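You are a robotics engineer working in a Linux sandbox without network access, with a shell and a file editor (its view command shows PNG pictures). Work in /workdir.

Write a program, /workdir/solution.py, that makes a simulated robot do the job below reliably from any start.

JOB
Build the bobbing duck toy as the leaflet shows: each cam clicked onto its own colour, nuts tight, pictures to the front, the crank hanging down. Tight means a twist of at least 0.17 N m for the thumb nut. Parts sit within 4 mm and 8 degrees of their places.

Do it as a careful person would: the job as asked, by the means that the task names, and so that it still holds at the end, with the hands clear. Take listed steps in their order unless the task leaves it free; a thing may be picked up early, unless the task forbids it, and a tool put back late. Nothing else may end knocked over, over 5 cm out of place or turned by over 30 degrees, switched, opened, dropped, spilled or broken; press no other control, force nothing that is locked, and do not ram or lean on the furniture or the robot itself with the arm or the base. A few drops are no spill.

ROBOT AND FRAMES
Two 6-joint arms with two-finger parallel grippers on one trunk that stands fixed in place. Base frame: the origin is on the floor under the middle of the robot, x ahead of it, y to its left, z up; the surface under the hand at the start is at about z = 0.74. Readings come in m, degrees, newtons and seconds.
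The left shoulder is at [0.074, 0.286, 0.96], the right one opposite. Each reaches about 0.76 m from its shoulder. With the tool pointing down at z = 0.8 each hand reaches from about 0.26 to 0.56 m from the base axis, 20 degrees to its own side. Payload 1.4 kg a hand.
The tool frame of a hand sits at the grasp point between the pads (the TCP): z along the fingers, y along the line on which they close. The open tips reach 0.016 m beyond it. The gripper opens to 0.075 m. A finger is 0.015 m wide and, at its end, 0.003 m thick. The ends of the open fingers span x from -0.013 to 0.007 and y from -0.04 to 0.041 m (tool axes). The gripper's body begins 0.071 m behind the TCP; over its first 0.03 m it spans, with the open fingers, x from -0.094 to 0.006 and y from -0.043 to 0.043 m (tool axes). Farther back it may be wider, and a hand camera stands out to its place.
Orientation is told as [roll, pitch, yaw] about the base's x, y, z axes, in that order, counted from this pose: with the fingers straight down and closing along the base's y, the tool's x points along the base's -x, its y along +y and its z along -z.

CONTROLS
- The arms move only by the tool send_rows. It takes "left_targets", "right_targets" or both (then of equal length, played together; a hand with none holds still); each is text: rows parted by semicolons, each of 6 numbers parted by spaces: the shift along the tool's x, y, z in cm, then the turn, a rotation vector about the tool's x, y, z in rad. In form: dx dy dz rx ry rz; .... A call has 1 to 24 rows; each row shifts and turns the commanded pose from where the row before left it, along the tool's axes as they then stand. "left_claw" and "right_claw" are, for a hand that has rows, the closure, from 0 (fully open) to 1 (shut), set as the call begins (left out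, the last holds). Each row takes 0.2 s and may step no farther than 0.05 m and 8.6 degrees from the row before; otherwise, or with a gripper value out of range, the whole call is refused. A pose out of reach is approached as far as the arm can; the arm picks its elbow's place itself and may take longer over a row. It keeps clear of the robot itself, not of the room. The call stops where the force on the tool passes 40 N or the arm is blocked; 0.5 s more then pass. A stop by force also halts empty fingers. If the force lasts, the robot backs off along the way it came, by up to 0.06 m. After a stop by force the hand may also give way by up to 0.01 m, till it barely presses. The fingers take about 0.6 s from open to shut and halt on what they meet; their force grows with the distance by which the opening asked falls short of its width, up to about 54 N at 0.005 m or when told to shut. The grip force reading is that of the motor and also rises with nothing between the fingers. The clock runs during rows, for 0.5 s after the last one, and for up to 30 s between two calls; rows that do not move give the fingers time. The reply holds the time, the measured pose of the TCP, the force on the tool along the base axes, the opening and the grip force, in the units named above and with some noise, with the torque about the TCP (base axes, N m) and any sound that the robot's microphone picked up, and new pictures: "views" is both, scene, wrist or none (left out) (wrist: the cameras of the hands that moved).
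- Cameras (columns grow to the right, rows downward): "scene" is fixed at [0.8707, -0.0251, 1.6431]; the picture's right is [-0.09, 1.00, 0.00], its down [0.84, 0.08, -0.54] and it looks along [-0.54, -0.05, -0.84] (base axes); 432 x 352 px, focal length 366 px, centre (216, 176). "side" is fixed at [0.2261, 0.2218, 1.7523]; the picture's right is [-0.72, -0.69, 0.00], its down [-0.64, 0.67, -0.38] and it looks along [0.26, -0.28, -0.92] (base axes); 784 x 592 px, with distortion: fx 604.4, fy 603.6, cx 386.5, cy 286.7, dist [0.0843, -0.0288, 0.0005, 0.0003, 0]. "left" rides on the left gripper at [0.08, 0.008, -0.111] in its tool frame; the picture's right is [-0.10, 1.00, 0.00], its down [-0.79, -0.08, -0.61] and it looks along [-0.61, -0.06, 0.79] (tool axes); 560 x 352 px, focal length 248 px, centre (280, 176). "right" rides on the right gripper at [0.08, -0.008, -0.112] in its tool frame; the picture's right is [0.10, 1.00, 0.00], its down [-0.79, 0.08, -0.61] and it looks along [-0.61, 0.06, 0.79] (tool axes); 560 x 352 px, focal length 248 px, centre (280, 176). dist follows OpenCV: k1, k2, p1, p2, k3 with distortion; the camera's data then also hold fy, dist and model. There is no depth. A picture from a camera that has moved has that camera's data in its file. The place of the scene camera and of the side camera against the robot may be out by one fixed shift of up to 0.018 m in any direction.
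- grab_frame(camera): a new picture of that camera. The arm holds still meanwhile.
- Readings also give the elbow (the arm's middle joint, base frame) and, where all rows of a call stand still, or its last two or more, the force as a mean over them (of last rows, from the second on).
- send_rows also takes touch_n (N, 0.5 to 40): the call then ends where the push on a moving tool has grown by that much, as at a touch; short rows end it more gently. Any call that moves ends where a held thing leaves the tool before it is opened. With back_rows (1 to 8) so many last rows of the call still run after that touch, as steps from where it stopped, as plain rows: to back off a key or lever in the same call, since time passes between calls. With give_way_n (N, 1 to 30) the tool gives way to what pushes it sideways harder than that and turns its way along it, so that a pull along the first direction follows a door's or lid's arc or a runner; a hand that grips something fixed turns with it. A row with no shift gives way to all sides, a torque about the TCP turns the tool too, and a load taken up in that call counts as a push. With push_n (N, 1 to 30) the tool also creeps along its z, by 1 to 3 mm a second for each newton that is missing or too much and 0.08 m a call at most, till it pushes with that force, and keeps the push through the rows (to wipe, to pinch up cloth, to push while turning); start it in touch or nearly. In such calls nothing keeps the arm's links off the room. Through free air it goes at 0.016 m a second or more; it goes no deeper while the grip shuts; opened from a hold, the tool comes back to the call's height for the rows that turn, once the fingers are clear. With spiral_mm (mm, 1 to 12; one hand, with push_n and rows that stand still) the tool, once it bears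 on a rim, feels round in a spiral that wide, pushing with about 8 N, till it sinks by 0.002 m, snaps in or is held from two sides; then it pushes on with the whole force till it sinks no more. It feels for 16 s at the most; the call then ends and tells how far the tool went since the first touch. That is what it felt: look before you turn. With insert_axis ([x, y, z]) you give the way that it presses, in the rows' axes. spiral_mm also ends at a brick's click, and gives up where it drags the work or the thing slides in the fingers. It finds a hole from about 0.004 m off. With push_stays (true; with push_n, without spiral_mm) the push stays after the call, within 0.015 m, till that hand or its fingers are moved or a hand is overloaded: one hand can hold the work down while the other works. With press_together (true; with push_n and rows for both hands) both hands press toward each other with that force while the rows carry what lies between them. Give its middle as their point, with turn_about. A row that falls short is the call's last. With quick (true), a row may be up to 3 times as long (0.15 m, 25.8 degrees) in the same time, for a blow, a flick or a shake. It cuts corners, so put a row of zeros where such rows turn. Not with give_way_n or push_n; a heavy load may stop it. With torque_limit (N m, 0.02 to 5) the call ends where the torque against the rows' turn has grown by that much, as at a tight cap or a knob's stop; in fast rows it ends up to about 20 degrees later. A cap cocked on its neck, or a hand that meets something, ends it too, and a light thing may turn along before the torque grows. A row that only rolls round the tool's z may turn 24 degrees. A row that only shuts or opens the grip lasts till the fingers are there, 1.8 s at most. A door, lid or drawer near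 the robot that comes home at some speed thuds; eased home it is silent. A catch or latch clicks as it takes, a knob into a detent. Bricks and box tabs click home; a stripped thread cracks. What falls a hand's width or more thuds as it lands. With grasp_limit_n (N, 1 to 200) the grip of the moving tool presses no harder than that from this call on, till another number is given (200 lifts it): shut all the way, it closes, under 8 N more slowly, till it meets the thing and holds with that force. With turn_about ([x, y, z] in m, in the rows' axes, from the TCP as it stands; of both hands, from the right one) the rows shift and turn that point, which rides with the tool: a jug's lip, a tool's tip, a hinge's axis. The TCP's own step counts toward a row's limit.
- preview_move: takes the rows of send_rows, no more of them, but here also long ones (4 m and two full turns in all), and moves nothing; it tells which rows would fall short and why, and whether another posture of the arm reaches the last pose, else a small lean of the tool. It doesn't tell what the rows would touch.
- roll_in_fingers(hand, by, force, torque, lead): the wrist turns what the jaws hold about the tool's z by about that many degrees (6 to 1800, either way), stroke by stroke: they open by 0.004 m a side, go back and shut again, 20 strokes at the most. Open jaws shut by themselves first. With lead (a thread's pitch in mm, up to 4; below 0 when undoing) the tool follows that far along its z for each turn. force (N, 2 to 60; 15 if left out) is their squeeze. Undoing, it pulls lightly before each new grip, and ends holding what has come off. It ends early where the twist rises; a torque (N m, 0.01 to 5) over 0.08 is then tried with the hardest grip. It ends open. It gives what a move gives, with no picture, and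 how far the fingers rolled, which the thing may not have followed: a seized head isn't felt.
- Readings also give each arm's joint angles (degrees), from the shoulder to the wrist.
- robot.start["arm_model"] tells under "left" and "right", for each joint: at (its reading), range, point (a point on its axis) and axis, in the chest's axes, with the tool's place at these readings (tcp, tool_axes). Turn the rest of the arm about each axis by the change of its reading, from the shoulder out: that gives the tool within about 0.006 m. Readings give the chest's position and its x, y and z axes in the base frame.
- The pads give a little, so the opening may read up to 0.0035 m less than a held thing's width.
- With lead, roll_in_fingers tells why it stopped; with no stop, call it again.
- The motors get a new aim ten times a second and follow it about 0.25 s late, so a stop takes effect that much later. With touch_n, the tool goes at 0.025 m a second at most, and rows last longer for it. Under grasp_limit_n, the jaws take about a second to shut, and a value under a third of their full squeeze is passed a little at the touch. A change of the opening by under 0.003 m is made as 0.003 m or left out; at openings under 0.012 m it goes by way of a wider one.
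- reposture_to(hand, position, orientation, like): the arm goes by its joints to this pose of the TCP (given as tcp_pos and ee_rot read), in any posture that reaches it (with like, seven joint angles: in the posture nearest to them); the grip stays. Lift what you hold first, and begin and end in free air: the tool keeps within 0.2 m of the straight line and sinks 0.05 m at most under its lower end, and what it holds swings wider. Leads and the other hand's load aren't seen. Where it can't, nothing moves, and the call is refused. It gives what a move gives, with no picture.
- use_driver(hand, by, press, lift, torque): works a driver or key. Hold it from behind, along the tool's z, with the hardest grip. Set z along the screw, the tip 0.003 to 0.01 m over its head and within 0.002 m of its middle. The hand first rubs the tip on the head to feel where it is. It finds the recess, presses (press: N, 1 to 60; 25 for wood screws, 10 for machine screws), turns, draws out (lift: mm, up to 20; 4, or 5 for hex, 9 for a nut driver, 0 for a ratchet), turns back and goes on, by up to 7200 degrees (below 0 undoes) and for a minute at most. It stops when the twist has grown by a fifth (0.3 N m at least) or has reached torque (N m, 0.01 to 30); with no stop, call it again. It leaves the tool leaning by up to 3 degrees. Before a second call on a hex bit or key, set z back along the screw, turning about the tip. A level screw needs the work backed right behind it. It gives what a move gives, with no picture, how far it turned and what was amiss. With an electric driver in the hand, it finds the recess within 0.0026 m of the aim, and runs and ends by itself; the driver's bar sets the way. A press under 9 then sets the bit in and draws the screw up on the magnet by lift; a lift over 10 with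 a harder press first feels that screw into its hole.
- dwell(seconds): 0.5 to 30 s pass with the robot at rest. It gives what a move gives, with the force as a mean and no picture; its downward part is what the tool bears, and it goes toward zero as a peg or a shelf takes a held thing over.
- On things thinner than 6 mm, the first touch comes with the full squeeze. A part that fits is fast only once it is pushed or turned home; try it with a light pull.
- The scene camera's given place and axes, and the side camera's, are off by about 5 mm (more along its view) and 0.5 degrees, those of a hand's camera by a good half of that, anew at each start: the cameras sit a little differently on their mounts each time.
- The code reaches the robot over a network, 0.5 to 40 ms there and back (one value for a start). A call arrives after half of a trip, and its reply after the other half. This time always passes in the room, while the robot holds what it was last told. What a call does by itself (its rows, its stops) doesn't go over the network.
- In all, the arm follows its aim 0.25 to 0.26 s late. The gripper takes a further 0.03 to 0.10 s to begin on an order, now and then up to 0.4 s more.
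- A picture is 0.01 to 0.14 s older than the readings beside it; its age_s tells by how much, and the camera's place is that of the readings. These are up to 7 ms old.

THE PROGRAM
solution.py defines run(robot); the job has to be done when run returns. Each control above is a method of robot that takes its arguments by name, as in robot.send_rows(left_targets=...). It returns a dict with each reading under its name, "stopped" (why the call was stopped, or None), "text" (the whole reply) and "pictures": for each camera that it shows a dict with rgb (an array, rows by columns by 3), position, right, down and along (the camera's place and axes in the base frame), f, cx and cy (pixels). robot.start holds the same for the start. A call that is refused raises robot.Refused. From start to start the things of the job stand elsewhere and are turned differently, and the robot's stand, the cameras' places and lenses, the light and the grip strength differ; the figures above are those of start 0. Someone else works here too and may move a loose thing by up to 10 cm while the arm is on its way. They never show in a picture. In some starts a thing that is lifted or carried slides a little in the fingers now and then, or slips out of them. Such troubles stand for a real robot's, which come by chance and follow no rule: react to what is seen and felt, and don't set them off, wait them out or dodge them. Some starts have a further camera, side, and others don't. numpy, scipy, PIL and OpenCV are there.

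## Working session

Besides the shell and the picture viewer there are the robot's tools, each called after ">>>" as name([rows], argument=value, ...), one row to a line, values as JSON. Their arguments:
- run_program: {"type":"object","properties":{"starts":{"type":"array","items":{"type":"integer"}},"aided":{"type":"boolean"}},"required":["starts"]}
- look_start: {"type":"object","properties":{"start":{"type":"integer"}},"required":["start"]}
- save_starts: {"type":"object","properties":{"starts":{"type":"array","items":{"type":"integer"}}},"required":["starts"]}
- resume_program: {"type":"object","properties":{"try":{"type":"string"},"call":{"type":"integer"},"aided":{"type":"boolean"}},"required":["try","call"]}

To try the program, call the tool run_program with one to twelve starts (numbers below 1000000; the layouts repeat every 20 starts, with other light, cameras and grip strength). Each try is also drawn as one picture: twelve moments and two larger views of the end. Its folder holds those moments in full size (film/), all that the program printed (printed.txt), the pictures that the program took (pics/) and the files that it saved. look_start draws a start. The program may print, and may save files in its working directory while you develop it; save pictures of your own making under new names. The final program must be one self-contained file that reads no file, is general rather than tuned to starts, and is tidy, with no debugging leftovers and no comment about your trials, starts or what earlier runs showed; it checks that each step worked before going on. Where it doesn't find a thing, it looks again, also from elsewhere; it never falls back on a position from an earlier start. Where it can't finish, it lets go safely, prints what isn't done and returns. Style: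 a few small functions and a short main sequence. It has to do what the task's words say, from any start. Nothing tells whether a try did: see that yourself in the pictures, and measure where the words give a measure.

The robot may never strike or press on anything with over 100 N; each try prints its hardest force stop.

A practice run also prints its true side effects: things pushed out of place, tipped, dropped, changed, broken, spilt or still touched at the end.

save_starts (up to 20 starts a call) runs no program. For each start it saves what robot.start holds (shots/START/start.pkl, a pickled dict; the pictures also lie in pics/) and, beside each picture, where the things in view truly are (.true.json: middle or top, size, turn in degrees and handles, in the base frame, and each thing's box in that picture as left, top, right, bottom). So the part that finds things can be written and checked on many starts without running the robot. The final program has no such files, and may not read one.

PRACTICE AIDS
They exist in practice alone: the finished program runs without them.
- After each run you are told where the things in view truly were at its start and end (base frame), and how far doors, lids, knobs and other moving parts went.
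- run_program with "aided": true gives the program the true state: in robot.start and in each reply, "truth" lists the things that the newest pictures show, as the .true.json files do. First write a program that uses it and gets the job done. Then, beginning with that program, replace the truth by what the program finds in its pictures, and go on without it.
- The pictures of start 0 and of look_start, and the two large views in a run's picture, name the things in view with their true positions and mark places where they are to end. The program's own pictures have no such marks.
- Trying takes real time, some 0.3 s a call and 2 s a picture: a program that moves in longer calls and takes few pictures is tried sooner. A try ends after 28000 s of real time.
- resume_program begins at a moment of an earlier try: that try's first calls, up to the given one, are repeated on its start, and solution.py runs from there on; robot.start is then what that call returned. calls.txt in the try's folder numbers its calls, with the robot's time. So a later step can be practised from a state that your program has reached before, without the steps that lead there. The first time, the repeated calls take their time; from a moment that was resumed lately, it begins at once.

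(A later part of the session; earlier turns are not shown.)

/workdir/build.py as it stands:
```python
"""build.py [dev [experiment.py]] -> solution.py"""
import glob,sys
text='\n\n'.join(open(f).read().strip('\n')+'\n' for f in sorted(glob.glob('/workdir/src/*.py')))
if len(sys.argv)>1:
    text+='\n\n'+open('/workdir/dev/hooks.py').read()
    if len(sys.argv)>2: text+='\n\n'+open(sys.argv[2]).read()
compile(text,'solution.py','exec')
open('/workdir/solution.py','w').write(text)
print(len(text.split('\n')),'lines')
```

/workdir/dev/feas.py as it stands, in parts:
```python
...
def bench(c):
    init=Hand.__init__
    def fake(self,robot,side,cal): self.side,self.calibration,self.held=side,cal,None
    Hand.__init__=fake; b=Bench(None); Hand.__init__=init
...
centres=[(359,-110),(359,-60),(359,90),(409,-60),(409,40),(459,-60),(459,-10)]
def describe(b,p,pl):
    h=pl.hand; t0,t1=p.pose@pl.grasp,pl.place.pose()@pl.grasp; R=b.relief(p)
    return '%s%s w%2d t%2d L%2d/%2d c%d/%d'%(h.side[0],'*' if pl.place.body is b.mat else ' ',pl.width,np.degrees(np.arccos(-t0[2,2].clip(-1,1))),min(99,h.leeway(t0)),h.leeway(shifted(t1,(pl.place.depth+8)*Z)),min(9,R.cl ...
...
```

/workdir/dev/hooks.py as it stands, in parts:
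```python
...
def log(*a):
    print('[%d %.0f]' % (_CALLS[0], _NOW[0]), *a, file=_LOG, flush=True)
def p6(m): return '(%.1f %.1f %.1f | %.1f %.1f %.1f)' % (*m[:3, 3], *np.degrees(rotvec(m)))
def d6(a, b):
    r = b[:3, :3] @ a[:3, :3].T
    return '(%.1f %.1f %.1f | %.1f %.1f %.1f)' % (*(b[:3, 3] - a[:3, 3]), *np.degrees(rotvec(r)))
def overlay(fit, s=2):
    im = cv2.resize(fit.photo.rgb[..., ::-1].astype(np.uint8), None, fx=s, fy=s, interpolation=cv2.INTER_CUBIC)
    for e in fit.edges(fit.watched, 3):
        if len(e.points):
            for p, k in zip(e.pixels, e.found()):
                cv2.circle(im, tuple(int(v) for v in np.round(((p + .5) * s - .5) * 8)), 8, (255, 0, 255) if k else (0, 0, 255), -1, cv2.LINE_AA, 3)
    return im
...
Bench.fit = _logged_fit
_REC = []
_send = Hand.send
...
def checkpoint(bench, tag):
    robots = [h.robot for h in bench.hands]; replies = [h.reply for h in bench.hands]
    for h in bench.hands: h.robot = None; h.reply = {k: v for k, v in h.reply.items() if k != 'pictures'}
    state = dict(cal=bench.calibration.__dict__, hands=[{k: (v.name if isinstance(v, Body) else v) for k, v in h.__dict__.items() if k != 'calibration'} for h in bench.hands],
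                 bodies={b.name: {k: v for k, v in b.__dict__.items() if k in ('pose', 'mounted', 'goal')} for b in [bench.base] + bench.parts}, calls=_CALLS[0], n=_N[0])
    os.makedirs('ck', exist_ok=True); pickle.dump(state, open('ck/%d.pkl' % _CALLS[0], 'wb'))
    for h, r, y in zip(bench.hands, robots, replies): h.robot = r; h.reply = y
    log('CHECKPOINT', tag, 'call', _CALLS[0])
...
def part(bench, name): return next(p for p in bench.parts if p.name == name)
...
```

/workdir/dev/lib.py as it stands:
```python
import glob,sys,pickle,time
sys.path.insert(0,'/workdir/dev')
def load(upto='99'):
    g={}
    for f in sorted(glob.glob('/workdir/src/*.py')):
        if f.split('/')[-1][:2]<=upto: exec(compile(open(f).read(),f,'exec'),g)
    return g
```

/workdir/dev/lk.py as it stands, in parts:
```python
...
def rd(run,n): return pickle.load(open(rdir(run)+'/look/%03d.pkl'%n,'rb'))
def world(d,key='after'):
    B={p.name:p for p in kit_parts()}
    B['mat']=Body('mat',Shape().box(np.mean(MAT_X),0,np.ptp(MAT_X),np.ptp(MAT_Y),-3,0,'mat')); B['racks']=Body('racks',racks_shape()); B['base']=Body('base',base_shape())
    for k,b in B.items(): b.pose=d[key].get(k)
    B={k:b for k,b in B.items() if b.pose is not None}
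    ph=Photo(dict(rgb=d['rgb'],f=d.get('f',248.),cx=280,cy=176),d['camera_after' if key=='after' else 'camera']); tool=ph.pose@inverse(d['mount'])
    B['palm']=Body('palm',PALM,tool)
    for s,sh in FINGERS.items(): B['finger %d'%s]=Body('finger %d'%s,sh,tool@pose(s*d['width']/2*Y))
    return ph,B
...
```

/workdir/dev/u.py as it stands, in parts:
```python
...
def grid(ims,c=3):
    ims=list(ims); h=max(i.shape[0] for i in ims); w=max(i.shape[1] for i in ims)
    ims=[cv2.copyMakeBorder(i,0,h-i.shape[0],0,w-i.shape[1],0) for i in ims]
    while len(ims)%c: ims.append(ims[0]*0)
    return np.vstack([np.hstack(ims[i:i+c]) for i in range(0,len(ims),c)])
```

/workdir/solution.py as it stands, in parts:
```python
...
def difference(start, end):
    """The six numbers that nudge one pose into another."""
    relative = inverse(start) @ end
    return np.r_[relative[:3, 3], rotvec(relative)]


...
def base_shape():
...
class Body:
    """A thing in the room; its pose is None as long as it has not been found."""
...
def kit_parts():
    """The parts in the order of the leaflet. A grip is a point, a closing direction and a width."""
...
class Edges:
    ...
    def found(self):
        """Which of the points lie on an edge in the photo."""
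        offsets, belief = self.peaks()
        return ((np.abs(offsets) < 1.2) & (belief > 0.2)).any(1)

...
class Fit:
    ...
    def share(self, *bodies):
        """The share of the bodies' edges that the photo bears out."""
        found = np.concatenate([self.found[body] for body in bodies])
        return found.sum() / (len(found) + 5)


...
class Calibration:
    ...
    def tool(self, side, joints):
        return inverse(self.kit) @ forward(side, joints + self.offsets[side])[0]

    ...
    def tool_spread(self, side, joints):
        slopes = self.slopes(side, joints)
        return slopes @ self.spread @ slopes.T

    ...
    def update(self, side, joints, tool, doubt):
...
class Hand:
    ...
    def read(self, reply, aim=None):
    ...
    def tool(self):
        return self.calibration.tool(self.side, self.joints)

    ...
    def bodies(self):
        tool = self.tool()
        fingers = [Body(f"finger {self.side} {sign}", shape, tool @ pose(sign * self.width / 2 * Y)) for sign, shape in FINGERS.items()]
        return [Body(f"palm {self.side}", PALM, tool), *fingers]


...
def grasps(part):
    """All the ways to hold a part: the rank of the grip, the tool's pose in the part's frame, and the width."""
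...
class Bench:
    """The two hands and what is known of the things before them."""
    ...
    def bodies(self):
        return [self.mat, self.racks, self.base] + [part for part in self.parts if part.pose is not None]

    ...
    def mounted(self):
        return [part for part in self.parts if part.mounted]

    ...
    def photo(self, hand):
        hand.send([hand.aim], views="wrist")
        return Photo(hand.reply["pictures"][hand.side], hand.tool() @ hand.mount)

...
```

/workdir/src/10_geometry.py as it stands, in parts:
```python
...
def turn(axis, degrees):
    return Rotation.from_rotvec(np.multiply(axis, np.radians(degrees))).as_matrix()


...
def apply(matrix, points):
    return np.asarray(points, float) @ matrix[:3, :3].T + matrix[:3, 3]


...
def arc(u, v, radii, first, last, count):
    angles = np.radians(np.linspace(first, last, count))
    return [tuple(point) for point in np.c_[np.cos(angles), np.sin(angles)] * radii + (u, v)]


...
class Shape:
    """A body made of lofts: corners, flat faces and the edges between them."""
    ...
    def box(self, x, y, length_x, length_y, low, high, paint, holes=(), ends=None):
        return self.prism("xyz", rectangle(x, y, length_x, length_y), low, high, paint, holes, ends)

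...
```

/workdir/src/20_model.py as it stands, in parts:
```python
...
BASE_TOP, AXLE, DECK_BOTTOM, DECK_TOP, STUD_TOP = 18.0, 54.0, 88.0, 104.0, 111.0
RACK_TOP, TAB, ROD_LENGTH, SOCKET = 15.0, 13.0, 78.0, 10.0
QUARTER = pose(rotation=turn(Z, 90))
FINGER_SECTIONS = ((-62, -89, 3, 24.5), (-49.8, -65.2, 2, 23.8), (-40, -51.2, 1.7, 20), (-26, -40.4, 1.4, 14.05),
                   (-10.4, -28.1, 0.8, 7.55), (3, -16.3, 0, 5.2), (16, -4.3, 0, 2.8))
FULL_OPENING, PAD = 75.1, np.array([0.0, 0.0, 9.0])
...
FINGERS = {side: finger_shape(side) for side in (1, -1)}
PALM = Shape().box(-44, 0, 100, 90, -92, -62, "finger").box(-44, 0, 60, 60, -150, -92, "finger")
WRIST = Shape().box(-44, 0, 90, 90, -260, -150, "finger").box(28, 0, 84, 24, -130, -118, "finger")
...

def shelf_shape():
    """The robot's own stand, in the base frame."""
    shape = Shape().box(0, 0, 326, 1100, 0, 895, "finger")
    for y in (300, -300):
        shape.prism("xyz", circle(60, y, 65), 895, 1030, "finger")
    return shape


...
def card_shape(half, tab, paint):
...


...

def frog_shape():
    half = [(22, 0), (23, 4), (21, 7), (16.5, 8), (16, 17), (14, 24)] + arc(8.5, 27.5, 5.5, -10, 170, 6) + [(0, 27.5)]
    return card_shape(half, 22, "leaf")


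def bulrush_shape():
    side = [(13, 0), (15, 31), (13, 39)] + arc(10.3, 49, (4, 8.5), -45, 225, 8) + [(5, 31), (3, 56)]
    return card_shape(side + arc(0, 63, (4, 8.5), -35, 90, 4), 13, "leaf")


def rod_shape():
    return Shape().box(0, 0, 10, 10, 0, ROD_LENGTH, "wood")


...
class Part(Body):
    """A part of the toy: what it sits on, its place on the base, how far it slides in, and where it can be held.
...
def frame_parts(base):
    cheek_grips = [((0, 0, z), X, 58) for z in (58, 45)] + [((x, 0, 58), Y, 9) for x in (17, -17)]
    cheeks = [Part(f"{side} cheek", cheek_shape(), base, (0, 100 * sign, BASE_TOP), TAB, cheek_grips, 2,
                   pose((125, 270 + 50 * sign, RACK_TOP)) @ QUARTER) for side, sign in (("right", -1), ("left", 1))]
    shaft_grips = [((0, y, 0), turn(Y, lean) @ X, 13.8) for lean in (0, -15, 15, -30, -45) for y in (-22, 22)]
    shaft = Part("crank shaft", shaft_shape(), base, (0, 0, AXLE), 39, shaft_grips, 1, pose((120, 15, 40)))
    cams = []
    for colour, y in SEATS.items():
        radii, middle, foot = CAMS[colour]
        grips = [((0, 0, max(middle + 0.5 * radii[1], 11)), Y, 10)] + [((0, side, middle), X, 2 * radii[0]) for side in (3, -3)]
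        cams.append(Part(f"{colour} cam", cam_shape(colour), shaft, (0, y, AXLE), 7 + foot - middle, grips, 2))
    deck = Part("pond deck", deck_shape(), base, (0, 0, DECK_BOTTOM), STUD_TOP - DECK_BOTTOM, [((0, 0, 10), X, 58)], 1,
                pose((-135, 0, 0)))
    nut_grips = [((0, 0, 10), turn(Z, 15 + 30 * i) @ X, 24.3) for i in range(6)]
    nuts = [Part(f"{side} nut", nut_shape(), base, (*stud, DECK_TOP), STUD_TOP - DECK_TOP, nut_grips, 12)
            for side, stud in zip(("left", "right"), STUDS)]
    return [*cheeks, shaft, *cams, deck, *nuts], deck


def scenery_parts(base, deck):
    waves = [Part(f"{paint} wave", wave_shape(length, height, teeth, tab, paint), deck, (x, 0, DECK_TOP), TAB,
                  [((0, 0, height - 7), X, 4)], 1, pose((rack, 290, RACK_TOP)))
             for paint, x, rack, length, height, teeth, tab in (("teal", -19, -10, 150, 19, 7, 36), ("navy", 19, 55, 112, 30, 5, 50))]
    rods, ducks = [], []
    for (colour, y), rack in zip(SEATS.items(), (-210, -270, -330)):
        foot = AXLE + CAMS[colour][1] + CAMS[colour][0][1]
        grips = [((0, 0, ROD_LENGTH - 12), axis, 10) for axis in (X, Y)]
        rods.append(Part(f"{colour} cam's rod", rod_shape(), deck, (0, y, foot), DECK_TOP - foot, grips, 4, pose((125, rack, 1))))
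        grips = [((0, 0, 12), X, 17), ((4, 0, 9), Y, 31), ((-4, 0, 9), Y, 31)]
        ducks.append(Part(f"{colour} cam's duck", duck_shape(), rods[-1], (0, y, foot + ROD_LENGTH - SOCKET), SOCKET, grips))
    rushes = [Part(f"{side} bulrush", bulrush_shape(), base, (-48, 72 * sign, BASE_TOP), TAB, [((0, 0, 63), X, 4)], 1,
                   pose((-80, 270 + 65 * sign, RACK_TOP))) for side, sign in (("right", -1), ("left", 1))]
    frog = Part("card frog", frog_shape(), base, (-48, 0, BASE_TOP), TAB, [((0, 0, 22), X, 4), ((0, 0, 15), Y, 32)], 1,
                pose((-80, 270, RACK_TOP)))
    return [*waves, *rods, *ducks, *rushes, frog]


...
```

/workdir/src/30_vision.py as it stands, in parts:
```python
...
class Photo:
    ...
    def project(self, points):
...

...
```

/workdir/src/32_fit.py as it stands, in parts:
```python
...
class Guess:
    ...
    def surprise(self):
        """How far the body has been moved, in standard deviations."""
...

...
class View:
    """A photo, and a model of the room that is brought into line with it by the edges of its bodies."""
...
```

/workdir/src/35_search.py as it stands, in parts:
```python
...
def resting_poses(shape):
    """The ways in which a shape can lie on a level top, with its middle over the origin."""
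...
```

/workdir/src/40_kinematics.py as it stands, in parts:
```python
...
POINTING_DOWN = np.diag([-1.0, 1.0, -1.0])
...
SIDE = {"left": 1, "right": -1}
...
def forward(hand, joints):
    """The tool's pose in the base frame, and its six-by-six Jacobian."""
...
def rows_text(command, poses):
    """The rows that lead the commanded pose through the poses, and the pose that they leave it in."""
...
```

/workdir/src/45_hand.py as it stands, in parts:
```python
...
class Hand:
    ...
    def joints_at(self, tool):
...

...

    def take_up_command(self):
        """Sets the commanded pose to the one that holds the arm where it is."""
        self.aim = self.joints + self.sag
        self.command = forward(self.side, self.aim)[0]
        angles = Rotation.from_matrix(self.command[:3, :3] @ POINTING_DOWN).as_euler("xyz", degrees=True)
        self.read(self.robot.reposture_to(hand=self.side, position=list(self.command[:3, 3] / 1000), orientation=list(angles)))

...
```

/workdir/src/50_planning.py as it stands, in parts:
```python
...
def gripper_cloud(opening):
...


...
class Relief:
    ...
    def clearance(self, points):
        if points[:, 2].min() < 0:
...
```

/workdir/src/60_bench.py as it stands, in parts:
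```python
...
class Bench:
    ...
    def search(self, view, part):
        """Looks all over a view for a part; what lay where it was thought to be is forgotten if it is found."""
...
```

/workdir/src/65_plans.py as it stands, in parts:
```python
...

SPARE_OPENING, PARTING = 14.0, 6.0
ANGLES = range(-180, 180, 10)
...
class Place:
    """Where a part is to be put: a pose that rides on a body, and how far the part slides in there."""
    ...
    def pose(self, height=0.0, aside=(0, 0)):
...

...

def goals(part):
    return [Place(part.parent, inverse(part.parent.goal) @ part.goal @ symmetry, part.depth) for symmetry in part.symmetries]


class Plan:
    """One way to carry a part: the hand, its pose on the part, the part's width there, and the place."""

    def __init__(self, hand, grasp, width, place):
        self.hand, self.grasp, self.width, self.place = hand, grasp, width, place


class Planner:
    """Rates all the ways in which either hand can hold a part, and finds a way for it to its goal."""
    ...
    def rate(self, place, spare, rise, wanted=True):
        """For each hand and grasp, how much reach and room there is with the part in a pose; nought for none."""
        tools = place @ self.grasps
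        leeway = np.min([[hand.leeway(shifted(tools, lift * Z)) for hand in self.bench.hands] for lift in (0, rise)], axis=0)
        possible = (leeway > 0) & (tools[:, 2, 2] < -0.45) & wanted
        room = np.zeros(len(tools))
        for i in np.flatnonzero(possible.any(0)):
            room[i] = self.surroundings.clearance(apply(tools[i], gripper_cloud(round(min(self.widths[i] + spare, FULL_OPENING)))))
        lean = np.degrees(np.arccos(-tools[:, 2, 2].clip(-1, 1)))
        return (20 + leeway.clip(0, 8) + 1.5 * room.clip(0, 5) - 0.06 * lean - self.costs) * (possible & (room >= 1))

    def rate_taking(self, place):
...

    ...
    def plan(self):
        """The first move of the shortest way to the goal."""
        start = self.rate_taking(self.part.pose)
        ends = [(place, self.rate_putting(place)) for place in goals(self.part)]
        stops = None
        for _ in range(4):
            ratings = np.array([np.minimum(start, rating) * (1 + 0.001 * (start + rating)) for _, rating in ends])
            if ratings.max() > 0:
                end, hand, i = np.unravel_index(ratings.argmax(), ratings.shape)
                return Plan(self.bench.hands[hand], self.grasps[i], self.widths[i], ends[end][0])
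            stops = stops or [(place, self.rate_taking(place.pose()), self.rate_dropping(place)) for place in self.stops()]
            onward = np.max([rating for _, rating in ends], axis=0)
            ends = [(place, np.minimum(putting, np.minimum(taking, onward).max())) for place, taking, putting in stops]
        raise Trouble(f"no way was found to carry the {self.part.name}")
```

```bash
cd /workdir; cat exp/e5.py exp/e6.py | cut -c1-200; grep -h "robot itself\|own \|shelf" runs/01[0-9]_*/log.txt runs/02*/log.txt | head -5 | cut -c1-300; for r in 016 017 018 019; do echo $r; head -c 700 runs/${r}_start0/log.txt; done
```

```text
def experiment(robot):
    b=Bench(robot); L,R=b.hands; h=R
    b.park(L); b.find_kit(h); h.set_opening(0); tip=np.array([1,0,16.]); rng=np.random.default_rng(0); D=[]
    for rot in (turn(Y,-35),turn(X,-15)@turn(Y,-10)):
        T=pose((20,-160,0),rot@POINTING_DOWN)@pose(-tip)
        b.come_near(h,shifted(T,15*Z)); b.look(h); h.line(shifted(T,-2*Z),4); q=h.joints
        for F in [(0,0,-3),(0,0,-6),(0,0,-12),(0,0,-18)]+[(*rng.uniform(-3,3,2),-rng.uniform(8,16)) for _ in range(10)]+[(0,0,-2)]:
            aim=q+h.strain(np.array(F,float),tip); mid=(aim+h.aim)/2
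            h.send([mid+FRICTION_BAND*1.5,aim-FRICTION_BAND*1.5,aim+FRICTION_BAND,aim-FRICTION_BAND*.7,aim,aim,aim]);
            if not D: log([k for k in h.reply if 'force' in k])
            h.send([aim]*3)
            D.append((h.aim-h.joints,h.jacobian(tip),h.reply.get('right_mean force',h.reply['right_ft_force']),h.reply['right_wrist_torque']))
            log(np.array(F),h.reply.get('right_mean force',h.reply['right_ft_force']),h.reply['right_wrist_torque'],*h.miss(T,tip))
        h.line(shifted(T,20*Z))
    pickle.dump(D,open('rec.pkl','wb'))
import re
def experiment(robot):
    rng=np.random.default_rng(0); D=[]; cmd={}
    for h in SIDE:
        p=(300,420*SIDE[h],990); cmd[h]=pose(p,turn(Y,-10)@POINTING_DOWN)
        robot.reposture_to(hand=h,position=list(np.array(p)/1000),orientation=[0,-10,0])
    while len(D)<420:
        h=('left','right')[len(D)%2]
        R=turn(Z,rng.uniform(-100,100))@turn(X,rng.uniform(-25,25))@turn(Y,rng.uniform(-50,25))@POINTING_DOWN
        y,z=SIDE[h]*rng.uniform(-120,470),rng.choice([rng.uniform(750,830),rng.uniform(750,960)])
        Ts=[pose((x,y,z),R) for x in np.arange(400,160,-10)]
        L=[joint_leeway(joints_for(h,T)) for T in Ts]
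        ok=[i for i,l in enumerate(L) if l>0]
        if len(ok)<6 or ok[-1]<12: continue
        Ts=Ts[ok[0]:ok[-1]+1]
        r=robot.preview_move(**{h+'_targets':rows_text(cmd[h],Ts)[0]}); m=re.search(r'\(row (\d+): ([^;]*); short by ([\d.]+) m',r['text'])
        D.append((h,Ts,m and (int(m.group(1)),m.group(2),float(m.group(3)))))
    pickle.dump(D,open('rec.pkl','wb'))
[48 57]   down 6 (1.4 -1.1 13.5 | -0.2 -1.1 0.1) [5.5, -5.8, 4.1]
[49 58]   down 12 (1.5 -1.2 13.2 | -0.3 -1.2 0.2) [2.6, -3.2, 3.4]
[60 67]   down 6 (1.0 -1.0 14.1 | -0.6 -0.1 0.2) [3.1, -3.6, 2.8]
[61 68]   down 12 (1.0 -1.2 14.1 | -0.9 -0.3 0.1) [5.5, -4.7, 3.5]
[72 78]   down 6 (-0.4 0.2 13.4 | 0.1 -0.0 -0.2) [-2.3, 3.2, 1.7]
016
[5 9] LOOK 1 r ok tool (17.4 -23.4 0.4 | 2.0 0.7 3.5) mat 0.87/878  ; racks 0.96/309  ; base 0.97/354 (-0.2 -0.1 0.0 | 0.0 -0.0 0.0) 0.4s
[8 15] LOOK 2 r ok tool (0.4 -0.7 0.9 | -0.0 -0.0 0.3) mat 0.83/638  ; racks 0.87/145  ; base 0.98/436 (-0.1 -0.4 0.0 | 0.0 -0.0 -0.0) 0.3s
[10 19] Traceback (most recent call last):
  File "solution.py", line 1251, in run
    try: (globals().get('experiment') or _main)(_Robot(robot))
         ~~~~~~~~~~~~~~~~~~~~~~~~~~~~~~~~~~~~~~^^^^^^^^^^^^^^^
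  File "solution.py", line 1267, in experiment
    D.append((h.aim-h.joints,h.jacobian(tip),h.reply['right_mean force'],h.reply['right_wrist_torque']))
                                             ~~~~~~~^^^^^^^^^017
[5 9] LOOK 1 r ok tool (17.7 -19.5 0.5 | 2.0 0.7 3.5) mat 0.88/873  ; racks 0.96/301  ; base 0.98/338 (-0.2 -0.1 0.0 | 0.0 -0.0 0.0) 0.4s
[8 15] LOOK 2 r ok tool (0.4 -0.7 0.7 | 0.0 0.0 0.3) mat 0.84/640  ; racks 0.83/144  ; base 0.98/439 (-0.0 -0.3 0.0 | 0.0 -0.0 -0.1) 0.3s
[10 19] Traceback (most recent call last):
  File "solution.py", line 1252, in run
    try: (globals().get('experiment') or _main)(_Robot(robot))
         ~~~~~~~~~~~~~~~~~~~~~~~~~~~~~~~~~~~~~~^^^^^^^^^^^^^^^
  File "solution.py", line 1268, in experiment
    D.append((h.aim-h.joints,h.jacobian(tip),h.reply['right_mean force'],h.reply['right_wrist_torque']))
                                             ~~~~~~~^^^^^^^^^^^018
[5 9] LOOK 1 r ok tool (17.7 -19.5 0.5 | 2.0 0.7 3.5) mat 0.86/870  ; racks 0.96/309  ; base 0.98/350 (-0.2 -0.1 0.0 | 0.0 -0.0 0.0) 0.4s
[8 15] LOOK 2 r ok tool (0.3 -0.9 0.7 | 0.0 0.0 0.3) mat 0.84/639  ; racks 0.84/148  ; base 0.98/436 (-0.0 -0.3 0.0 | 0.0 -0.0 -0.1) 0.3s
[10 18] ['left_ft_force', 'left_finger_force', 'right_ft_force', 'right_finger_force']
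[11 20] [ 0  0 -3] [-0.09, -0.09, 1.51] [-0.01, 0.08, 0.04] [ -7.16  -9.42 -19.48] [-0.04 -3.11 -0.13]
[13 22] [ 0  0 -6] [-0.13, 0.06, 1.19] [0.02, 0.02, 0.04] [ -7.05  -9.37 -19.46] [-0.04 -3.12 -0.14]
[15 24] [  0   0 -12] [-0.06, 0.2, 1.28] [-0.03, 0.06, 0.01] [ -6.96  -9.34 -19.38] [-0.03 -3.13 -0.13]
[17 25] [  0   0 -18] [-0.07,019
[2 1] (15, 10, 140, 10, 0, 0) 2 range(140, 176, 3) right hand would fall short: row 4, 5, 6, 7, 8, 9, 10, 11, 12 (row 4: the arm would meet the robot's body; short by 0.008 m and 1.0 degrees; no clear posture reaches the last pose from here)
[3 1] (15, 10, 140, 40, 0, 0) 2 range(140, 176, 3) right hand would fall short: row 2, 3, 4, 5, 6, 7, 8, 9, 10, 11, 12 (row 2: the arm would meet the robot's body; short by 0.006 m and 1.0 degrees; no clear posture reaches the last pose from here)
[4 1] (15, -5, 140, -20, 0, 0) 2 range(140, 176, 3) right hand would fall short: row 10, 11, 12 (row 10: the arm would meet the robot's body; short by 0.026 m and 3.0 degrees; no clear posture reaches the last 
```

```bash
cd /workdir; cat > exp/e8.py <<'E'
import re
def experiment(robot):
    cmd={}
    for h in SIDE:
        p=(300,420*SIDE[h],990); cmd[h]=pose(p,turn(Y,-10)@POINTING_DOWN)
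        robot.reposture_to(hand=h,position=list(np.array(p)/1000),orientation=[0,-10,0])
    h='right'
    for op in (75,64,10):
        robot.send_rows(right_targets='0 0 0 0 0 0;0 0 0 0 0 0;0 0 0 0 0 0',right_claw=1-op/75.1)
        for y,z,yaw,lean in ((-60,768,90,0),(-110,768,90,0),(-60,800,90,0),(-60,840,90,0),(-60,768,90,20),(-60,768,90,-20),(-60,768,0,0),(-300,768,90,0),(-300,768,-90,0),(-300,768,0,0)):
            Ts=[pose((x,y,z),turn(Z,yaw)@turn(Y,lean)@POINTING_DOWN) for x in np.arange(250,154,-4)+(50 if yaw==0 else 0)]
            r=robot.preview_move(**{h+'_targets':rows_text(cmd[h],Ts)[0]}); m=re.search(r'\(row (\d+): ([^;]*); short by ([\d.]+) m',r['text'])
            log(op,(y,z,yaw,lean),m and (Ts[int(m.group(1))-1][0,3],m.group(2),m.group(3)))
E
python3 build.py dev exp/e8.py
```

```text
1569 lines
```

>>> run_program(starts=[4])

```text
start 4: the program crashed; ended at 0 s after 0 calls; force stops 0; side effects: none; picture: runs/023_start4/film.png
truly, at the start (base frame, m): side cheek middle [0.484, 0.26, 0.792], turned -90.0 degrees; side cheek middle [0.484, 0.16, 0.792], turned -90.0 degrees; crankshaft middle [0.479, -0.06, 0.778], turned -90.0 degrees; pond deck middle [0.224, -0.06, 0.757], turned -90.0 degrees; push rod middle [0.484, -0.27, 0.789], turned -90.0 degrees; rod duck middle [0.324, -0.259, 0.765], turned -90.0 degrees; push rod middle [0.484, -0.33, 0.789], turned -90.0 degrees; rod duck middle [0.304, -0.331, 0.765], turned -90.0 degrees; push rod middle [0.484, -0.39, 0.789], turned -90.0 degrees; rod duck middle [0.324, -0.403, 0.765], turned -90.0 degrees; teal wave crest middle [0.349, 0.23, 0.767], turned -90.0 degrees; blue wave crest middle [0.414, 0.23, 0.772], turned -90.0 degrees; bulrush middle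 [0.279, 0.275, 0.793], turned -90.0 degrees; bulrush middle [0.279, 0.145, 0.793], turned -90.0 degrees; card frog middle [0.279, 0.21, 0.774], turned -90.0 degrees; red cam middle [0.409, -0.395, 0.765], turned -90.0 degrees
truly, at the end (base frame, m): side cheek middle [0.484, 0.26, 0.792], turned -90.0 degrees; side cheek middle [0.484, 0.16, 0.792], turned -90.0 degrees; crankshaft middle [0.479, -0.06, 0.778], turned -90.0 degrees; pond deck middle [0.224, -0.06, 0.757], turned -90.0 degrees; push rod middle [0.484, -0.27, 0.789], turned -90.0 degrees; rod duck middle [0.324, -0.259, 0.765], turned -90.0 degrees; push rod middle [0.484, -0.33, 0.789], turned -90.0 degrees; rod duck middle [0.304, -0.331, 0.765], turned -90.0 degrees; push rod middle [0.484, -0.39, 0.789], turned -90.0 degrees; rod duck middle [0.324, -0.403, 0.765], turned -90.0 degrees; teal wave crest middle [0.349, 0.23, 0.767], turned -90.0 degrees; blue wave crest middle [0.414, 0.23, 0.772], turned -90.0 degrees; bulrush middle [0.279, 0.275, 0.793], turned -90.0 degrees; bulrush middle [0.279, 0.145, 0.793], turned -90.0 degrees; card frog middle [0.279, 0.21, 0.774], turned -90.0 degrees; red cam middle [0.409, -0.395, 0.765], turned -90.0 degrees
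Traceback (most recent call last):
  File "solution.py", line 1487, in <module>
    _fit = Bench.fit
           ^^^^^^^^^
AttributeError: type object 'Bench' has no attribute 'fit'
```

```bash
cd /workdir; cat runs/023*/log.txt | sed "s/np.float64//; s/the arm would meet the robot's body/body/"
```

```text
cat: 'runs/023*/log.txt': No such file or directory
```

```bash
cd /workdir; python3 - <<'E'
s=open('dev/hooks.py').read()
i=s.index('def overlay'); j=s.index('_REC = []')
s=s[:i]+'''def _save(view):
    d = view.record; d.update(after={b.name: b.pose for b in view.bodies if b.pose is not None and not b.name.startswith(('finger', 'palm'))}, camera_after=view.photo.pose)
    os.makedirs('look', exist_ok=True); pickle.dump(d, open('look/%03d.pkl' % d['n'], 'wb'))
_orient = Bench.orient
def _logged_orient(self, hand, photo, lost=False):
    before = hand.tool(); base = self.base.pose; t = time.process_time(); _N[0] += 1; n = _N[0]
    record = dict(n=n, f=photo.focal, call=_CALLS[0], kit=self.calibration.kit, rgb=photo.rgb.astype(np.uint8), camera=photo.pose, side=hand.side, width=hand.width, mount=hand.mount, joints=hand.joints,
                  poses={b.name: b.pose for b in self.bodies()}, held=hand.held and hand.held.name, grasp=hand.first_grasp, spread=self.calibration.tool_spread(hand.side, hand.joints), mounted=[p.name for p in self.mounted()], subjects=[])
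    try: view = _orient(self, hand, photo, lost)
    except Trouble:
        os.makedirs('look', exist_ok=True); pickle.dump(dict(record, after=record['poses'], camera_after=photo.pose), open('look/%03d.pkl' % n, 'wb')); log('LOOK', n, 'BAD'); raise
    view.record = record; _save(view); moved = np.abs(difference(base, self.base.pose) * (1, 1, 1, 57, 57, 57)).max() > 0.5
    log('LOOK', n, hand.side[0], d6(before, hand.tool()), ' '.join('%.2f/%d' % (view.found[b].sum() / max(1, len(view.found[b])), len(view.found[b])) for b in (self.mat, self.racks, self.base)), 'base' + d6(base, self.base.pose) if moved else '', '%.1fs' % (time.process_time() - t) if time.process_time() - t > 1 else '')
    return view
Bench.orient = _logged_orient
_vfit = View.fit
def _logged_vfit(self, guesses, watched, least, tries=1):
    b = watched[0]; before = b.pose; ok = _vfit(self, guesses, watched, least, tries)
    if hasattr(self, 'record'):
        if not _QUIET[0]: log('   fit', b.name, 'ok' if ok else 'NO', '%.2f/%d' % (self.share(b), len(self.found[b])), d6(before, b.pose), 's%.0f' % guesses[0].surprise())
        self.record['subjects'].append((b.name,)); _save(self)
    return ok
View.fit = _logged_vfit
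_QUIET = [False]; _search = Bench.search
def _logged_search(self, view, part):
    _QUIET[0] = True; t = time.process_time(); ok = _search(self, view, part); _QUIET[0] = False; _save(view)
    log('   search', part.name, p6(part.pose) if ok else 'none', '%.1fs' % (time.process_time() - t)); return ok
Bench.search = _logged_search
'''+s[j:]
s=s.replace("if k in ('pose', 'mounted', 'goal')}","if k not in ('shape', 'parent', 'goal', 'grips', 'depth', 'symmetries', 'rack')}")
open('dev/hooks.py','w').write(s)
s=open('dev/lk.py').read()
s=s.replace("B={p.name:p for p in kit_parts()}","base=Body('base',base_shape()); B={p.name:p for p in kit_parts(base)}").replace("B['base']=Body('base',base_shape())","B['base']=base")
open('dev/lk.py','w').write(s)
E
python3 build.py dev exp/e8.py; python3 -c "import runpy; runpy.run_path('solution.py')"
```

```text
1575 lines
```

>>> run_program(starts=[4])

```text
start 4: the program ran to its end; ended at 7 s after 35 calls; force stops 0; side effects: none; picture: runs/024_start4/film.png
truly, at the start (base frame, m): side cheek middle [0.484, 0.26, 0.792], turned -90.0 degrees; side cheek middle [0.484, 0.16, 0.792], turned -90.0 degrees; crankshaft middle [0.479, -0.06, 0.778], turned -90.0 degrees; pond deck middle [0.224, -0.06, 0.757], turned -90.0 degrees; push rod middle [0.484, -0.27, 0.789], turned -90.0 degrees; rod duck middle [0.324, -0.259, 0.765], turned -90.0 degrees; push rod middle [0.484, -0.33, 0.789], turned -90.0 degrees; rod duck middle [0.304, -0.331, 0.765], turned -90.0 degrees; push rod middle [0.484, -0.39, 0.789], turned -90.0 degrees; rod duck middle [0.324, -0.403, 0.765], turned -90.0 degrees; teal wave crest middle [0.349, 0.23, 0.767], turned -90.0 degrees; blue wave crest middle [0.414, 0.23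, 0.772], turned -90.0 degrees; bulrush middle [0.279, 0.275, 0.793], turned -90.0 degrees; bulrush middle [0.279, 0.145, 0.793], turned -90.0 degrees; card frog middle [0.279, 0.21, 0.774], turned -90.0 degrees; red cam middle [0.409, -0.395, 0.765], turned -90.0 degrees
truly, at the end (base frame, m): side cheek middle [0.484, 0.26, 0.792], turned -90.0 degrees; side cheek middle [0.484, 0.16, 0.792], turned -90.0 degrees; crankshaft middle [0.479, -0.06, 0.778], turned -90.0 degrees; pond deck middle [0.224, -0.06, 0.757], turned -90.0 degrees; push rod middle [0.484, -0.27, 0.789], turned -90.0 degrees; rod duck middle [0.324, -0.259, 0.765], turned -90.0 degrees; push rod middle [0.484, -0.33, 0.789], turned -90.0 degrees; rod duck middle [0.304, -0.331, 0.765], turned -90.0 degrees; push rod middle [0.484, -0.39, 0.789], turned -90.0 degrees; rod duck middle [0.324, -0.403, 0.765], turned -90.0 degrees; teal wave crest middle [0.349, 0.23, 0.767], turned -90.0 degrees; blue wave crest middle [0.414, 0.23, 0.772], turned -90.0 degrees; bulrush middle [0.279, 0.275, 0.793], turned -90.0 degrees; bulrush middle [0.279, 0.145, 0.793], turned -90.0 degrees; card frog middle [0.279, 0.21, 0.774], turned -90.0 degrees; red cam middle [0.409, -0.395, 0.765], turned -90.0 degrees
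```

```bash
cd /workdir; cat runs/024*/log.txt | grep -v SHORT | sed "s/np.float64//; s/the arm would meet the robot's body/body/"
```

```text
[4 4] 75 (-60, 768, 90, 0) ((222.0), "body", '0.006')
[5 4] 75 (-110, 768, 90, 0) ((222.0), "body", '0.006')
[6 4] 75 (-60, 800, 90, 0) ((222.0), "body", '0.006')
[7 4] 75 (-60, 840, 90, 0) ((206.0), "body", '0.006')
[8 4] 75 (-60, 768, 90, 20) ((222.0), "body", '0.006')
[9 4] 75 (-60, 768, 90, -20) ((222.0), "body", '0.006')
[10 4] 75 (-60, 768, 0, 0) None
[11 4] 75 (-300, 768, 90, 0) ((222.0), "body", '0.006')
[12 4] 75 (-300, 768, -90, 0) ((222.0), "body", '0.005')
[13 4] 75 (-300, 768, 0, 0) None
[15 5] 64 (-60, 768, 90, 0) ((218.0), "body", '0.004')
[16 5] 64 (-110, 768, 90, 0) ((218.0), "body", '0.004')
[17 5] 64 (-60, 800, 90, 0) ((218.0), "body", '0.004')
[18 5] 64 (-60, 840, 90, 0) ((202.0), "body", '0.004')
[19 5] 64 (-60, 768, 90, 20) ((218.0), "body", '0.004')
[20 5] 64 (-60, 768, 90, -20) ((218.0), "body", '0.005')
[21 5] 64 (-60, 768, 0, 0) None
[22 5] 64 (-300, 768, 90, 0) ((218.0), "body", '0.004')
[23 5] 64 (-300, 768, -90, 0) ((218.0), "body", '0.004')
[24 5] 64 (-300, 768, 0, 0) None
[26 7] 10 (-60, 768, 90, 0) ((202.0), "body", '0.005')
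[27 7] 10 (-110, 768, 90, 0) ((202.0), "body", '0.005')
[28 7] 10 (-60, 800, 90, 0) ((190.0), "body", '0.005')
[29 7] 10 (-60, 840, 90, 0) ((174.0), "body", '0.005')
[30 7] 10 (-60, 768, 90, 20) ((202.0), "body", '0.005')
[31 7] 10 (-60, 768, 90, -20) ((198.0), "body", '0.003')
[32 7] 10 (-60, 768, 0, 0) None
[33 7] 10 (-300, 768, 90, 0) ((202.0), "body", '0.005')
[34 7] 10 (-300, 768, -90, 0) ((202.0), "body", '0.005')
[35 7] 10 (-300, 768, 0, 0) None
[35 7] END real 13 cpu 1
```

```bash
cd /workdir; python3 - <<'E'
s=open('src/20_model.py').read()
s=s.replace('((-62, -89, 3, 24.5), (-49.8','((-71, -90, 3, 24.5), (-60, -89, 3, 24.5), (-49.8')
s=s.replace('''(-49.8, -65.2, 2, 23.8), (-40, -51.2, 1.7, 20), (-26, -40.4, 1.4, 14.05),
                   (-10.4''','''(-49.8, -65.2, 2, 23.8), (-40, -51.2, 1.7, 20),
                   (-26, -40.4, 1.4, 14.05), (-10.4''')
s=s.replace('PALM = Shape().box(-44, 0, 100, 90, -92, -62, "finger").box(-44, 0, 60, 60, -150, -92, "finger")','PALM = Shape().box(-44, 0, 100, 86, -101, -71, "finger").box(-44, 0, 60, 60, -150, -101, "finger")')
s=s.replace('''def shelf_shape():
    """The robot's own stand, in the base frame."""
    shape = Shape().box(0, 0, 326, 1100, 0, 895, "finger")''','''SHELF_FRONT, SHELF_TOP = 160.0, 895.0


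def shelf_shape():
    """The robot's own stand, in the base frame."""
    shape = Shape().box(0, 0, 2 * SHELF_FRONT, 1100, 0, SHELF_TOP, "finger")''')
s=s.replace("[((0, side, middle), X, 2 * radii[0]) for side in (3, -3)]","[((0, side, middle), X, 2 * radii[0]) for side in (0, 3, -3)]")
s=s.replace("grips = [((0, 0, max(middle + 0.5 * radii[1], 11)), Y, 10)] + [","grips = [")
s=s.replace("[((0, 0, 22), X, 4), ((0, 0, 15), Y, 32)]","[((0, 0, 24), X, 4)]")
open('src/20_model.py','w').write(s)

s=open('src/45_hand.py').read()
s=s.replace('''    def take_up_command''','''    def allowed(self, tool, points):
        """Whether the robot, going by its own readings, sees points of the hand clear of its stand."""
        x, _, z = apply(forward(self.side, self.joints_at(tool) + self.sag)[0], points).T
        return not ((x < SHELF_FRONT + 6) & (z < SHELF_TOP + 3)).any()

    def take_up_command''')
open('src/45_hand.py','w').write(s)

s=open('src/65_plans.py').read()
s=s.replace('''def goals(part):
    return''','''def tilted(point, degrees):
    return pose(point, turn(Y, degrees)) @ pose(np.negative(point))


def goals(part):
    """The places that are right for a part. Cards before the toy are only set in, leaning away from it."""
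    if part.kind in ("bulrush", "frog"):
        return [Place(part.parent, part.goal @ pose(7 * Z) @ tilted(-TAB * Z, -4.5), TAB - 7)]
    return''')
s=s.replace('''    """One way to carry a part: the hand, its pose on the part, the part's width there, and the place."""

    def __init__(self, hand, grasp, width, place):
        self.hand, self.grasp, self.width, self.place = hand, grasp, width, place''','''    """One way to carry a part: the hand, its pose on the part as it shuts and as it holds, the width, and the place."""

    def __init__(self, hand, approach, grasp, width, place):
        self.hand, self.approach, self.grasp, self.width, self.place = hand, approach, grasp, width, place''')
i=s.index('        room = np.zeros(len(tools))'); j=s.index('        lean = ')
s=s[:i]+'''        room = np.zeros(possible.shape)
        for i in np.flatnonzero(possible.any(0)):
            points = gripper_cloud(round(min(self.widths[i] + spare, FULL_OPENING)))
            room[:, i] = self.surroundings.clearance(apply(tools[i], points))
            if room[0, i] >= 1 and (self.bench.calibration.kit @ tools[i])[0, 3] < SHELF_FRONT + 200:
                room[:, i] *= [hand.allowed(tools[i], points) for hand in self.bench.hands]
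'''+s[j:]
s=s.replace('''        start = self.rate_taking(self.part.pose)
''','''        skews = [tilted(10 * Z, degrees) for degrees in ((0, 5, 10) if self.part.kind == "deck" else (0,))]
        starts = np.array([self.rate_taking(self.part.pose @ skew) * 0.85 ** i for i, skew in enumerate(skews)])
        start = starts.max(0)
''')
s=s.replace('''                return Plan(self.bench.hands[hand], self.grasps[i], self.widths[i], ends[end][0])''','''                approach = skews[starts[:, hand, i].argmax()] @ self.grasps[i]
                return Plan(self.bench.hands[hand], approach, self.grasps[i], self.widths[i], ends[end][0])''')
s=s.replace("            stops = stops or [","            if stops is None:\n                stops = [")
s=s.replace("            onward = ","            if not stops:\n                break\n            onward = ")
open('src/65_plans.py','w').write(s)
s=open('dev/feas.py').read()
s=s.replace("self.side,self.calibration,self.held=side,cal,None","self.side,self.calibration,self.held,self.sag=side,cal,None,0").replace("t0,t1=p.pose@pl.grasp","t0,t1=p.pose@pl.approach")
open('dev/feas.py','w').write(s)
E
cd dev; python3 feas.py cam deck bulrush frog wave
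```

```text
[(359, -110), (359, -60), (359, 90), (409, -60), (409, 40), (459, -60), (459, -10)]
red cam      r  w35 t19 L22/21 c5/5|r  w35 t19 L23/19 c5/5|r  w35 t19 L23/ 5 c5/5|r  w35 t19 L 8/15 c5/5|r  w35 t19 L19/ 6 c5/5|r  w35 t19 L 9/ 9 c5/5|r  w35 t19 L12/ 5 c5/5 2s
green cam    r  w44 t 0 L23/19 c5/7|r  w44 t 0 L23/16 c5/7|r  w44 t 9 L19/ 5 c3/9|r  w44 t 0 L18/12 c5/7|r  w44 t 9 L16/ 6 c3/9|r  w44 t 0 L13/ 6 c5/7|r  w44 t 9 L12/ 5 c3/9 2s
blue cam     r  w37 t 0 L19/21 c7/7|r  w37 t 0 L23/19 c7/7|r  w37 t 9 L21/10 c7/9|r  w37 t 0 L19/15 c7/7|r  w37 t 9 L18/10 c7/9|r  w37 t 0 L13/ 9 c7/7|r  w37 t 9 L13/ 9 c7/9 2s
pond deck    r  w58 t 4 L27/17 c3/9|r  w58 t 4 L24/14 c3/9|l  w58 t 4 L26/16 c3/9|r  w58 t 0 L23/ 9 c3/9|l  w58 t 0 L21/ 8 c3/9|r  w58 t 9 L23/ 7 c2/9|r  w58 t 9 L19/ 1 c2/9 1s
teal wave    l  w 4 t19 L27/ 7 c3/3|l  w 4 t 9 L27/ 8 c3/3|l  w 4 t 0 L17/17 c5/5|l  w 4 t19 L24/ 8 c3/3|l  w 4 t 0 L24/ 9 c5/5|l  w 4 t29 L20/ 7 c2/2|l  w 4 t19 L19/ 7 c3/3 1s
navy wave    l  w 4 t29 L23/ 9 c9/9|l  w 4 t19 L22/ 9 c9/9|l  w 4 t 0 L19/14 c9/9|l  w 4 t29 L18/ 8 c9/9|l  w 4 t 9 L18/ 8 c9/9|l  w 4 t50 L12/10 c9/9|l  w 4 t39 L11/ 9 c9/9 1s
right bulrus r  w 4 t 9 L11/28 c9/7|l  w 4 t19 L30/11 c9/7|l  w 4 t 0 L31/17 c9/9|l  w 4 t19 L27/ 7 c9/7|l  w 4 t 0 L27/ 9 c9/9|l  w 4 t29 L24/ 8 c9/7|l  w 4 t19 L24/ 8 c9/7 1s
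left bulrush l  w 4 t 0 L30/12 c9/7|l  w 4 t 0 L31/16 c9/7|l  w 4 t 9 L11/24 c9/7|l  w 4 t 0 L28/13 c9/7|l  w 4 t 0 L18/20 c9/7|l  w 4 t 0 L24/ 9 c9/7|l  w 4 t 0 L24/13 c9/7 1s
card frog    none                   |none                   |none                   |none                   |none                   |none                   |none                    2s
```

```bash
cd /workdir/dev; cat > t6.py <<'E'
from lk import *
def flat(ph,body,x,box,res=0.2):
    ys=np.arange(box[1],box[0],-res); zs=np.arange(box[3],box[2],-res); Yg,Zg=np.meshgrid(ys,zs)
    im=cv2.remap(ph.rgb,ph.project(apply(body.pose,np.stack([Yg*0+x,Yg,Zg],-1))).astype('f4'),None,cv2.INTER_CUBIC).clip(0,255).astype('u1')[...,::-1].copy()
    c=body.shape.corners; c=c[np.abs(c[:,0]-x)<.01]
    cv2.polylines(im,[np.round(np.c_[box[1]-c[:,1],box[3]-c[:,2]]/res*8).astype('i4')],True,(255,0,255),1,cv2.LINE_AA,3)
    return im
if __name__=='__main__':
  ims=[]
  for st in (3,15):
    d=rd('22:%d'%st,6); ph,B=world(d)
    for nm in ('card frog','left bulrush','right bulrush'): ims.append(flat(ph,B[nm],-2,(-30,30,-8,76)))
  cv2.imwrite('../tmp/a.png',grid(ims,3)); cv2.imwrite('../tmp/b.png',d['rgb'][...,::-1])
E
python3 t6.py
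```

```text
(no output)
```

View /workdir/tmp/a.png

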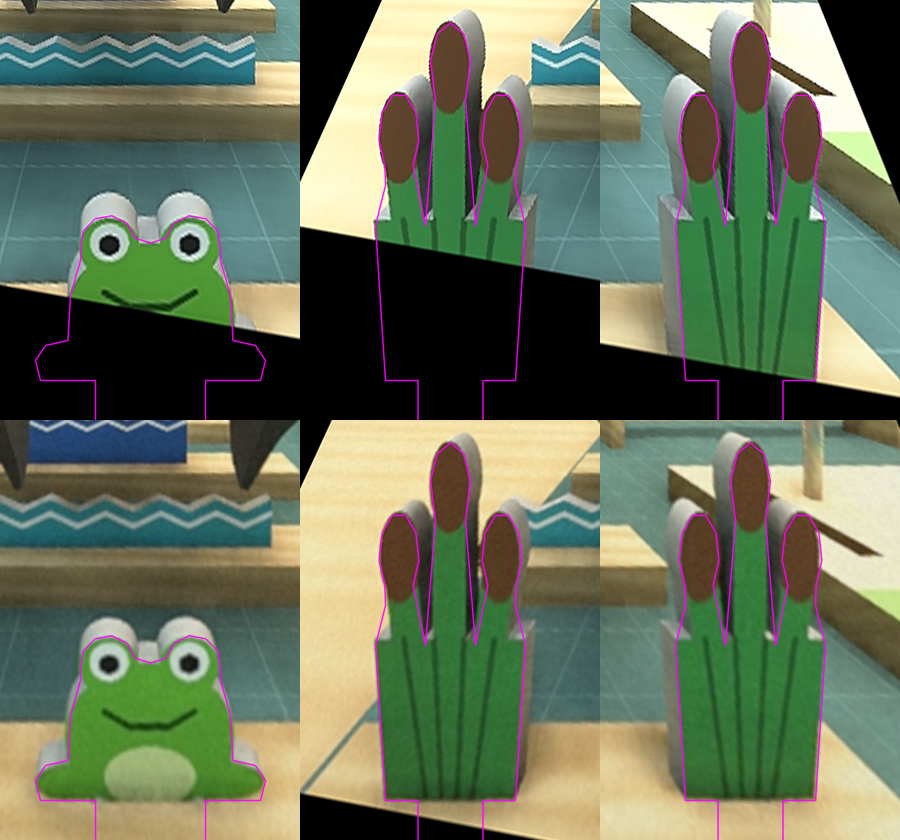

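```bash
cd /workdir; python3 - <<'E'
s=open('src/20_model.py').read()
i=s.index('def frog_shape'); j=s.index('def rod_shape')
s=s[:i]+'''def frog_shape():
    half = [(20, 0), (22.8, 3.5), (20.5, 6.5), (15.5, 7.8), (16.6, 13), (15.8, 19), (13, 24)]
    return card_shape(half + arc(8, 27.3, 5.3, -10, 160, 6) + [(0, 28.3)], 22, "leaf")


def bulrush_shape():
    side = [(13, 0), (15, 32), (11.3, 32), (12.6, 41)] + arc(10, 48.5, (3.9, 9), -30, 210, 7) + [(7, 41), (5.7, 32)]
    return card_shape(side + [(2.9, 32), (2.9, 55)] + arc(0, 62.5, (3.9, 9), -20, 90, 4), 13, "leaf")


'''+s[j:]
s=s.replace('''    frog = Part("card frog", frog_shape(), base, (-48, 0, BASE_TOP), TAB, [((0, 0, 24), X, 4)], 1,
                pose((-80, 270, RACK_TOP)))''','''    grips = [((0, y, z), X, 4) for y, z in ((0, 24), (8, 28), (-8, 28))]
    frog = Part("card frog", frog_shape(), base, (-48, 0, BASE_TOP), TAB, grips, 1, pose((-80, 270, RACK_TOP)))''')
open('src/20_model.py','w').write(s)
s=open('src/65_plans.py').read()
s=s.replace("pose(7 * Z) @ tilted(-TAB * Z, -4.5), TAB - 7)","pose(8 * Z) @ tilted(-TAB * Z, -5.5), TAB - 8)").replace("14.0, 6.0","14.0, 5.0")
open('src/65_plans.py','w').write(s)
E
cd dev; python3 feas.py frog
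cat > t7.py <<'E'
from feas import *
for c in centres[::2]:
  out=[]
  for yaw in range(0,360,45):
    b,B=bench(c)
    for p in b.parts[:3]: p.pose=p.goal; p.mounted=True
    p=B['red cam']; rest=resting_poses(p.shape); p.pose=pose((50,-335,0),turn(Z,yaw))@rest[1]; t=time.time(); s=''
    try:
        for k in range(5):
            pl=Planner(b,p).plan(); s+=pl.hand.side[0]+'%d'%np.degrees(np.arccos(-(p.pose@pl.grasp)[2,2].clip(-1,1)))
            if pl.place.body is not b.mat: break
            p.pose=pl.place.pose(); s+='(%d,%d)%s '%(*p.pose[:2,3],'U' if p.pose[2,2]>.9 else 'L')
    except Trouble: s+='none'
    print(c,yaw,len(rest),s,'%.0fs'%(time.time()-t),flush=True)
E
timeout 500 python3 t7.py
```

```text
[(359, -110), (359, -60), (359, 90), (409, -60), (409, 40), (459, -60), (459, -10)]
card frog    l  w 4 t 9 L30/10 c9/0|l  w 4 t 0 L30/11 c9/0|l  w 4 t 0 L20/23 c9/0|l  w 4 t 9 L28/12 c9/0|l  w 4 t 0 L29/17 c9/0|l  w 4 t 9 L24/ 7 c9/0|l  w 4 t 0 L25/ 8 c9/0 2s
(359, -110) 0 4 r39(56,-171)L r0(-96,-161)L r29(110,15)U r19 22s
(359, -110) 45 4 none 7s
(359, -110) 90 4 r50(-83,-168)L r9(-140,166)L l29(-140,160)U l9 22s
(359, -110) 135 4 r50(-83,-168)L r9(-140,166)L l29(-140,160)U l9 22s
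(359, -110) 180 4 r49(-83,-168)L r10(-140,166)L l29(-140,160)U l9 22s
(359, -110) 225 4 none 7s
(359, -110) 270 4 r49(-83,-168)L r10(-140,166)L l29(-140,160)U l9 22s
(359, -110) 315 4 r49(-83,-168)L r10(-140,166)L l29(-140,160)U l9 22s
(359, 90) 0 4 l50(-140,166)L l29(60,-165)U r19 16s
(359, 90) 45 4 l40(-140,166)L l29(60,-165)U r19 16s
(359, 90) 90 4 r0(60,-165)L l49(-140,166)L l29(60,-165)U r19 24s
(359, 90) 135 4 r20(60,-165)L l49(-140,166)L l29(60,-165)U r19 24s
(359, 90) 180 4 l49(-140,166)L l29(60,-165)U r19 16s
(359, 90) 225 4 l39(-140,166)L l29(60,-165)U r19 16s
(359, 90) 270 4 r0(60,-165)L l39(-140,166)L l29(60,-165)U r19 24s
(359, 90) 315 4 r20(60,-165)L l39(-140,166)L l29(60,-165)U r19 23s
(409, 40) 0 4 r39(-90,-171)L l39(-140,160)U l0 16s
(409, 40) 45 4 r20(-140,160)L l49(-140,166)L l29(-140,160)U l0 24s
(409, 40) 90 4 r9(-140,160)L l49(-140,166)L l29(-140,160)U l0 25s
(409, 40) 135 4 r20(-140,160)L l49(-140,166)L l29(-140,160)U l0 24s
(409, 40) 180 4 r40(-90,-171)L l39(-140,160)U l0 16s
(409, 40) 225 4 r20(-90,-165)L l39(-140,166)L l29(-140,160)U l0 24s
(409, 40) 270 4 r49(-93,-158)L r0(-90,-171)L l39(-140,160)U l0 24s
(409, 40) 315 4 r49(-93,-158)L r0(-90,-171)L l39(-140,160)U l0 25s
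(459, -10) 0 4 r39(-96,-161)L r29(-90,-165)U r19 13s
```

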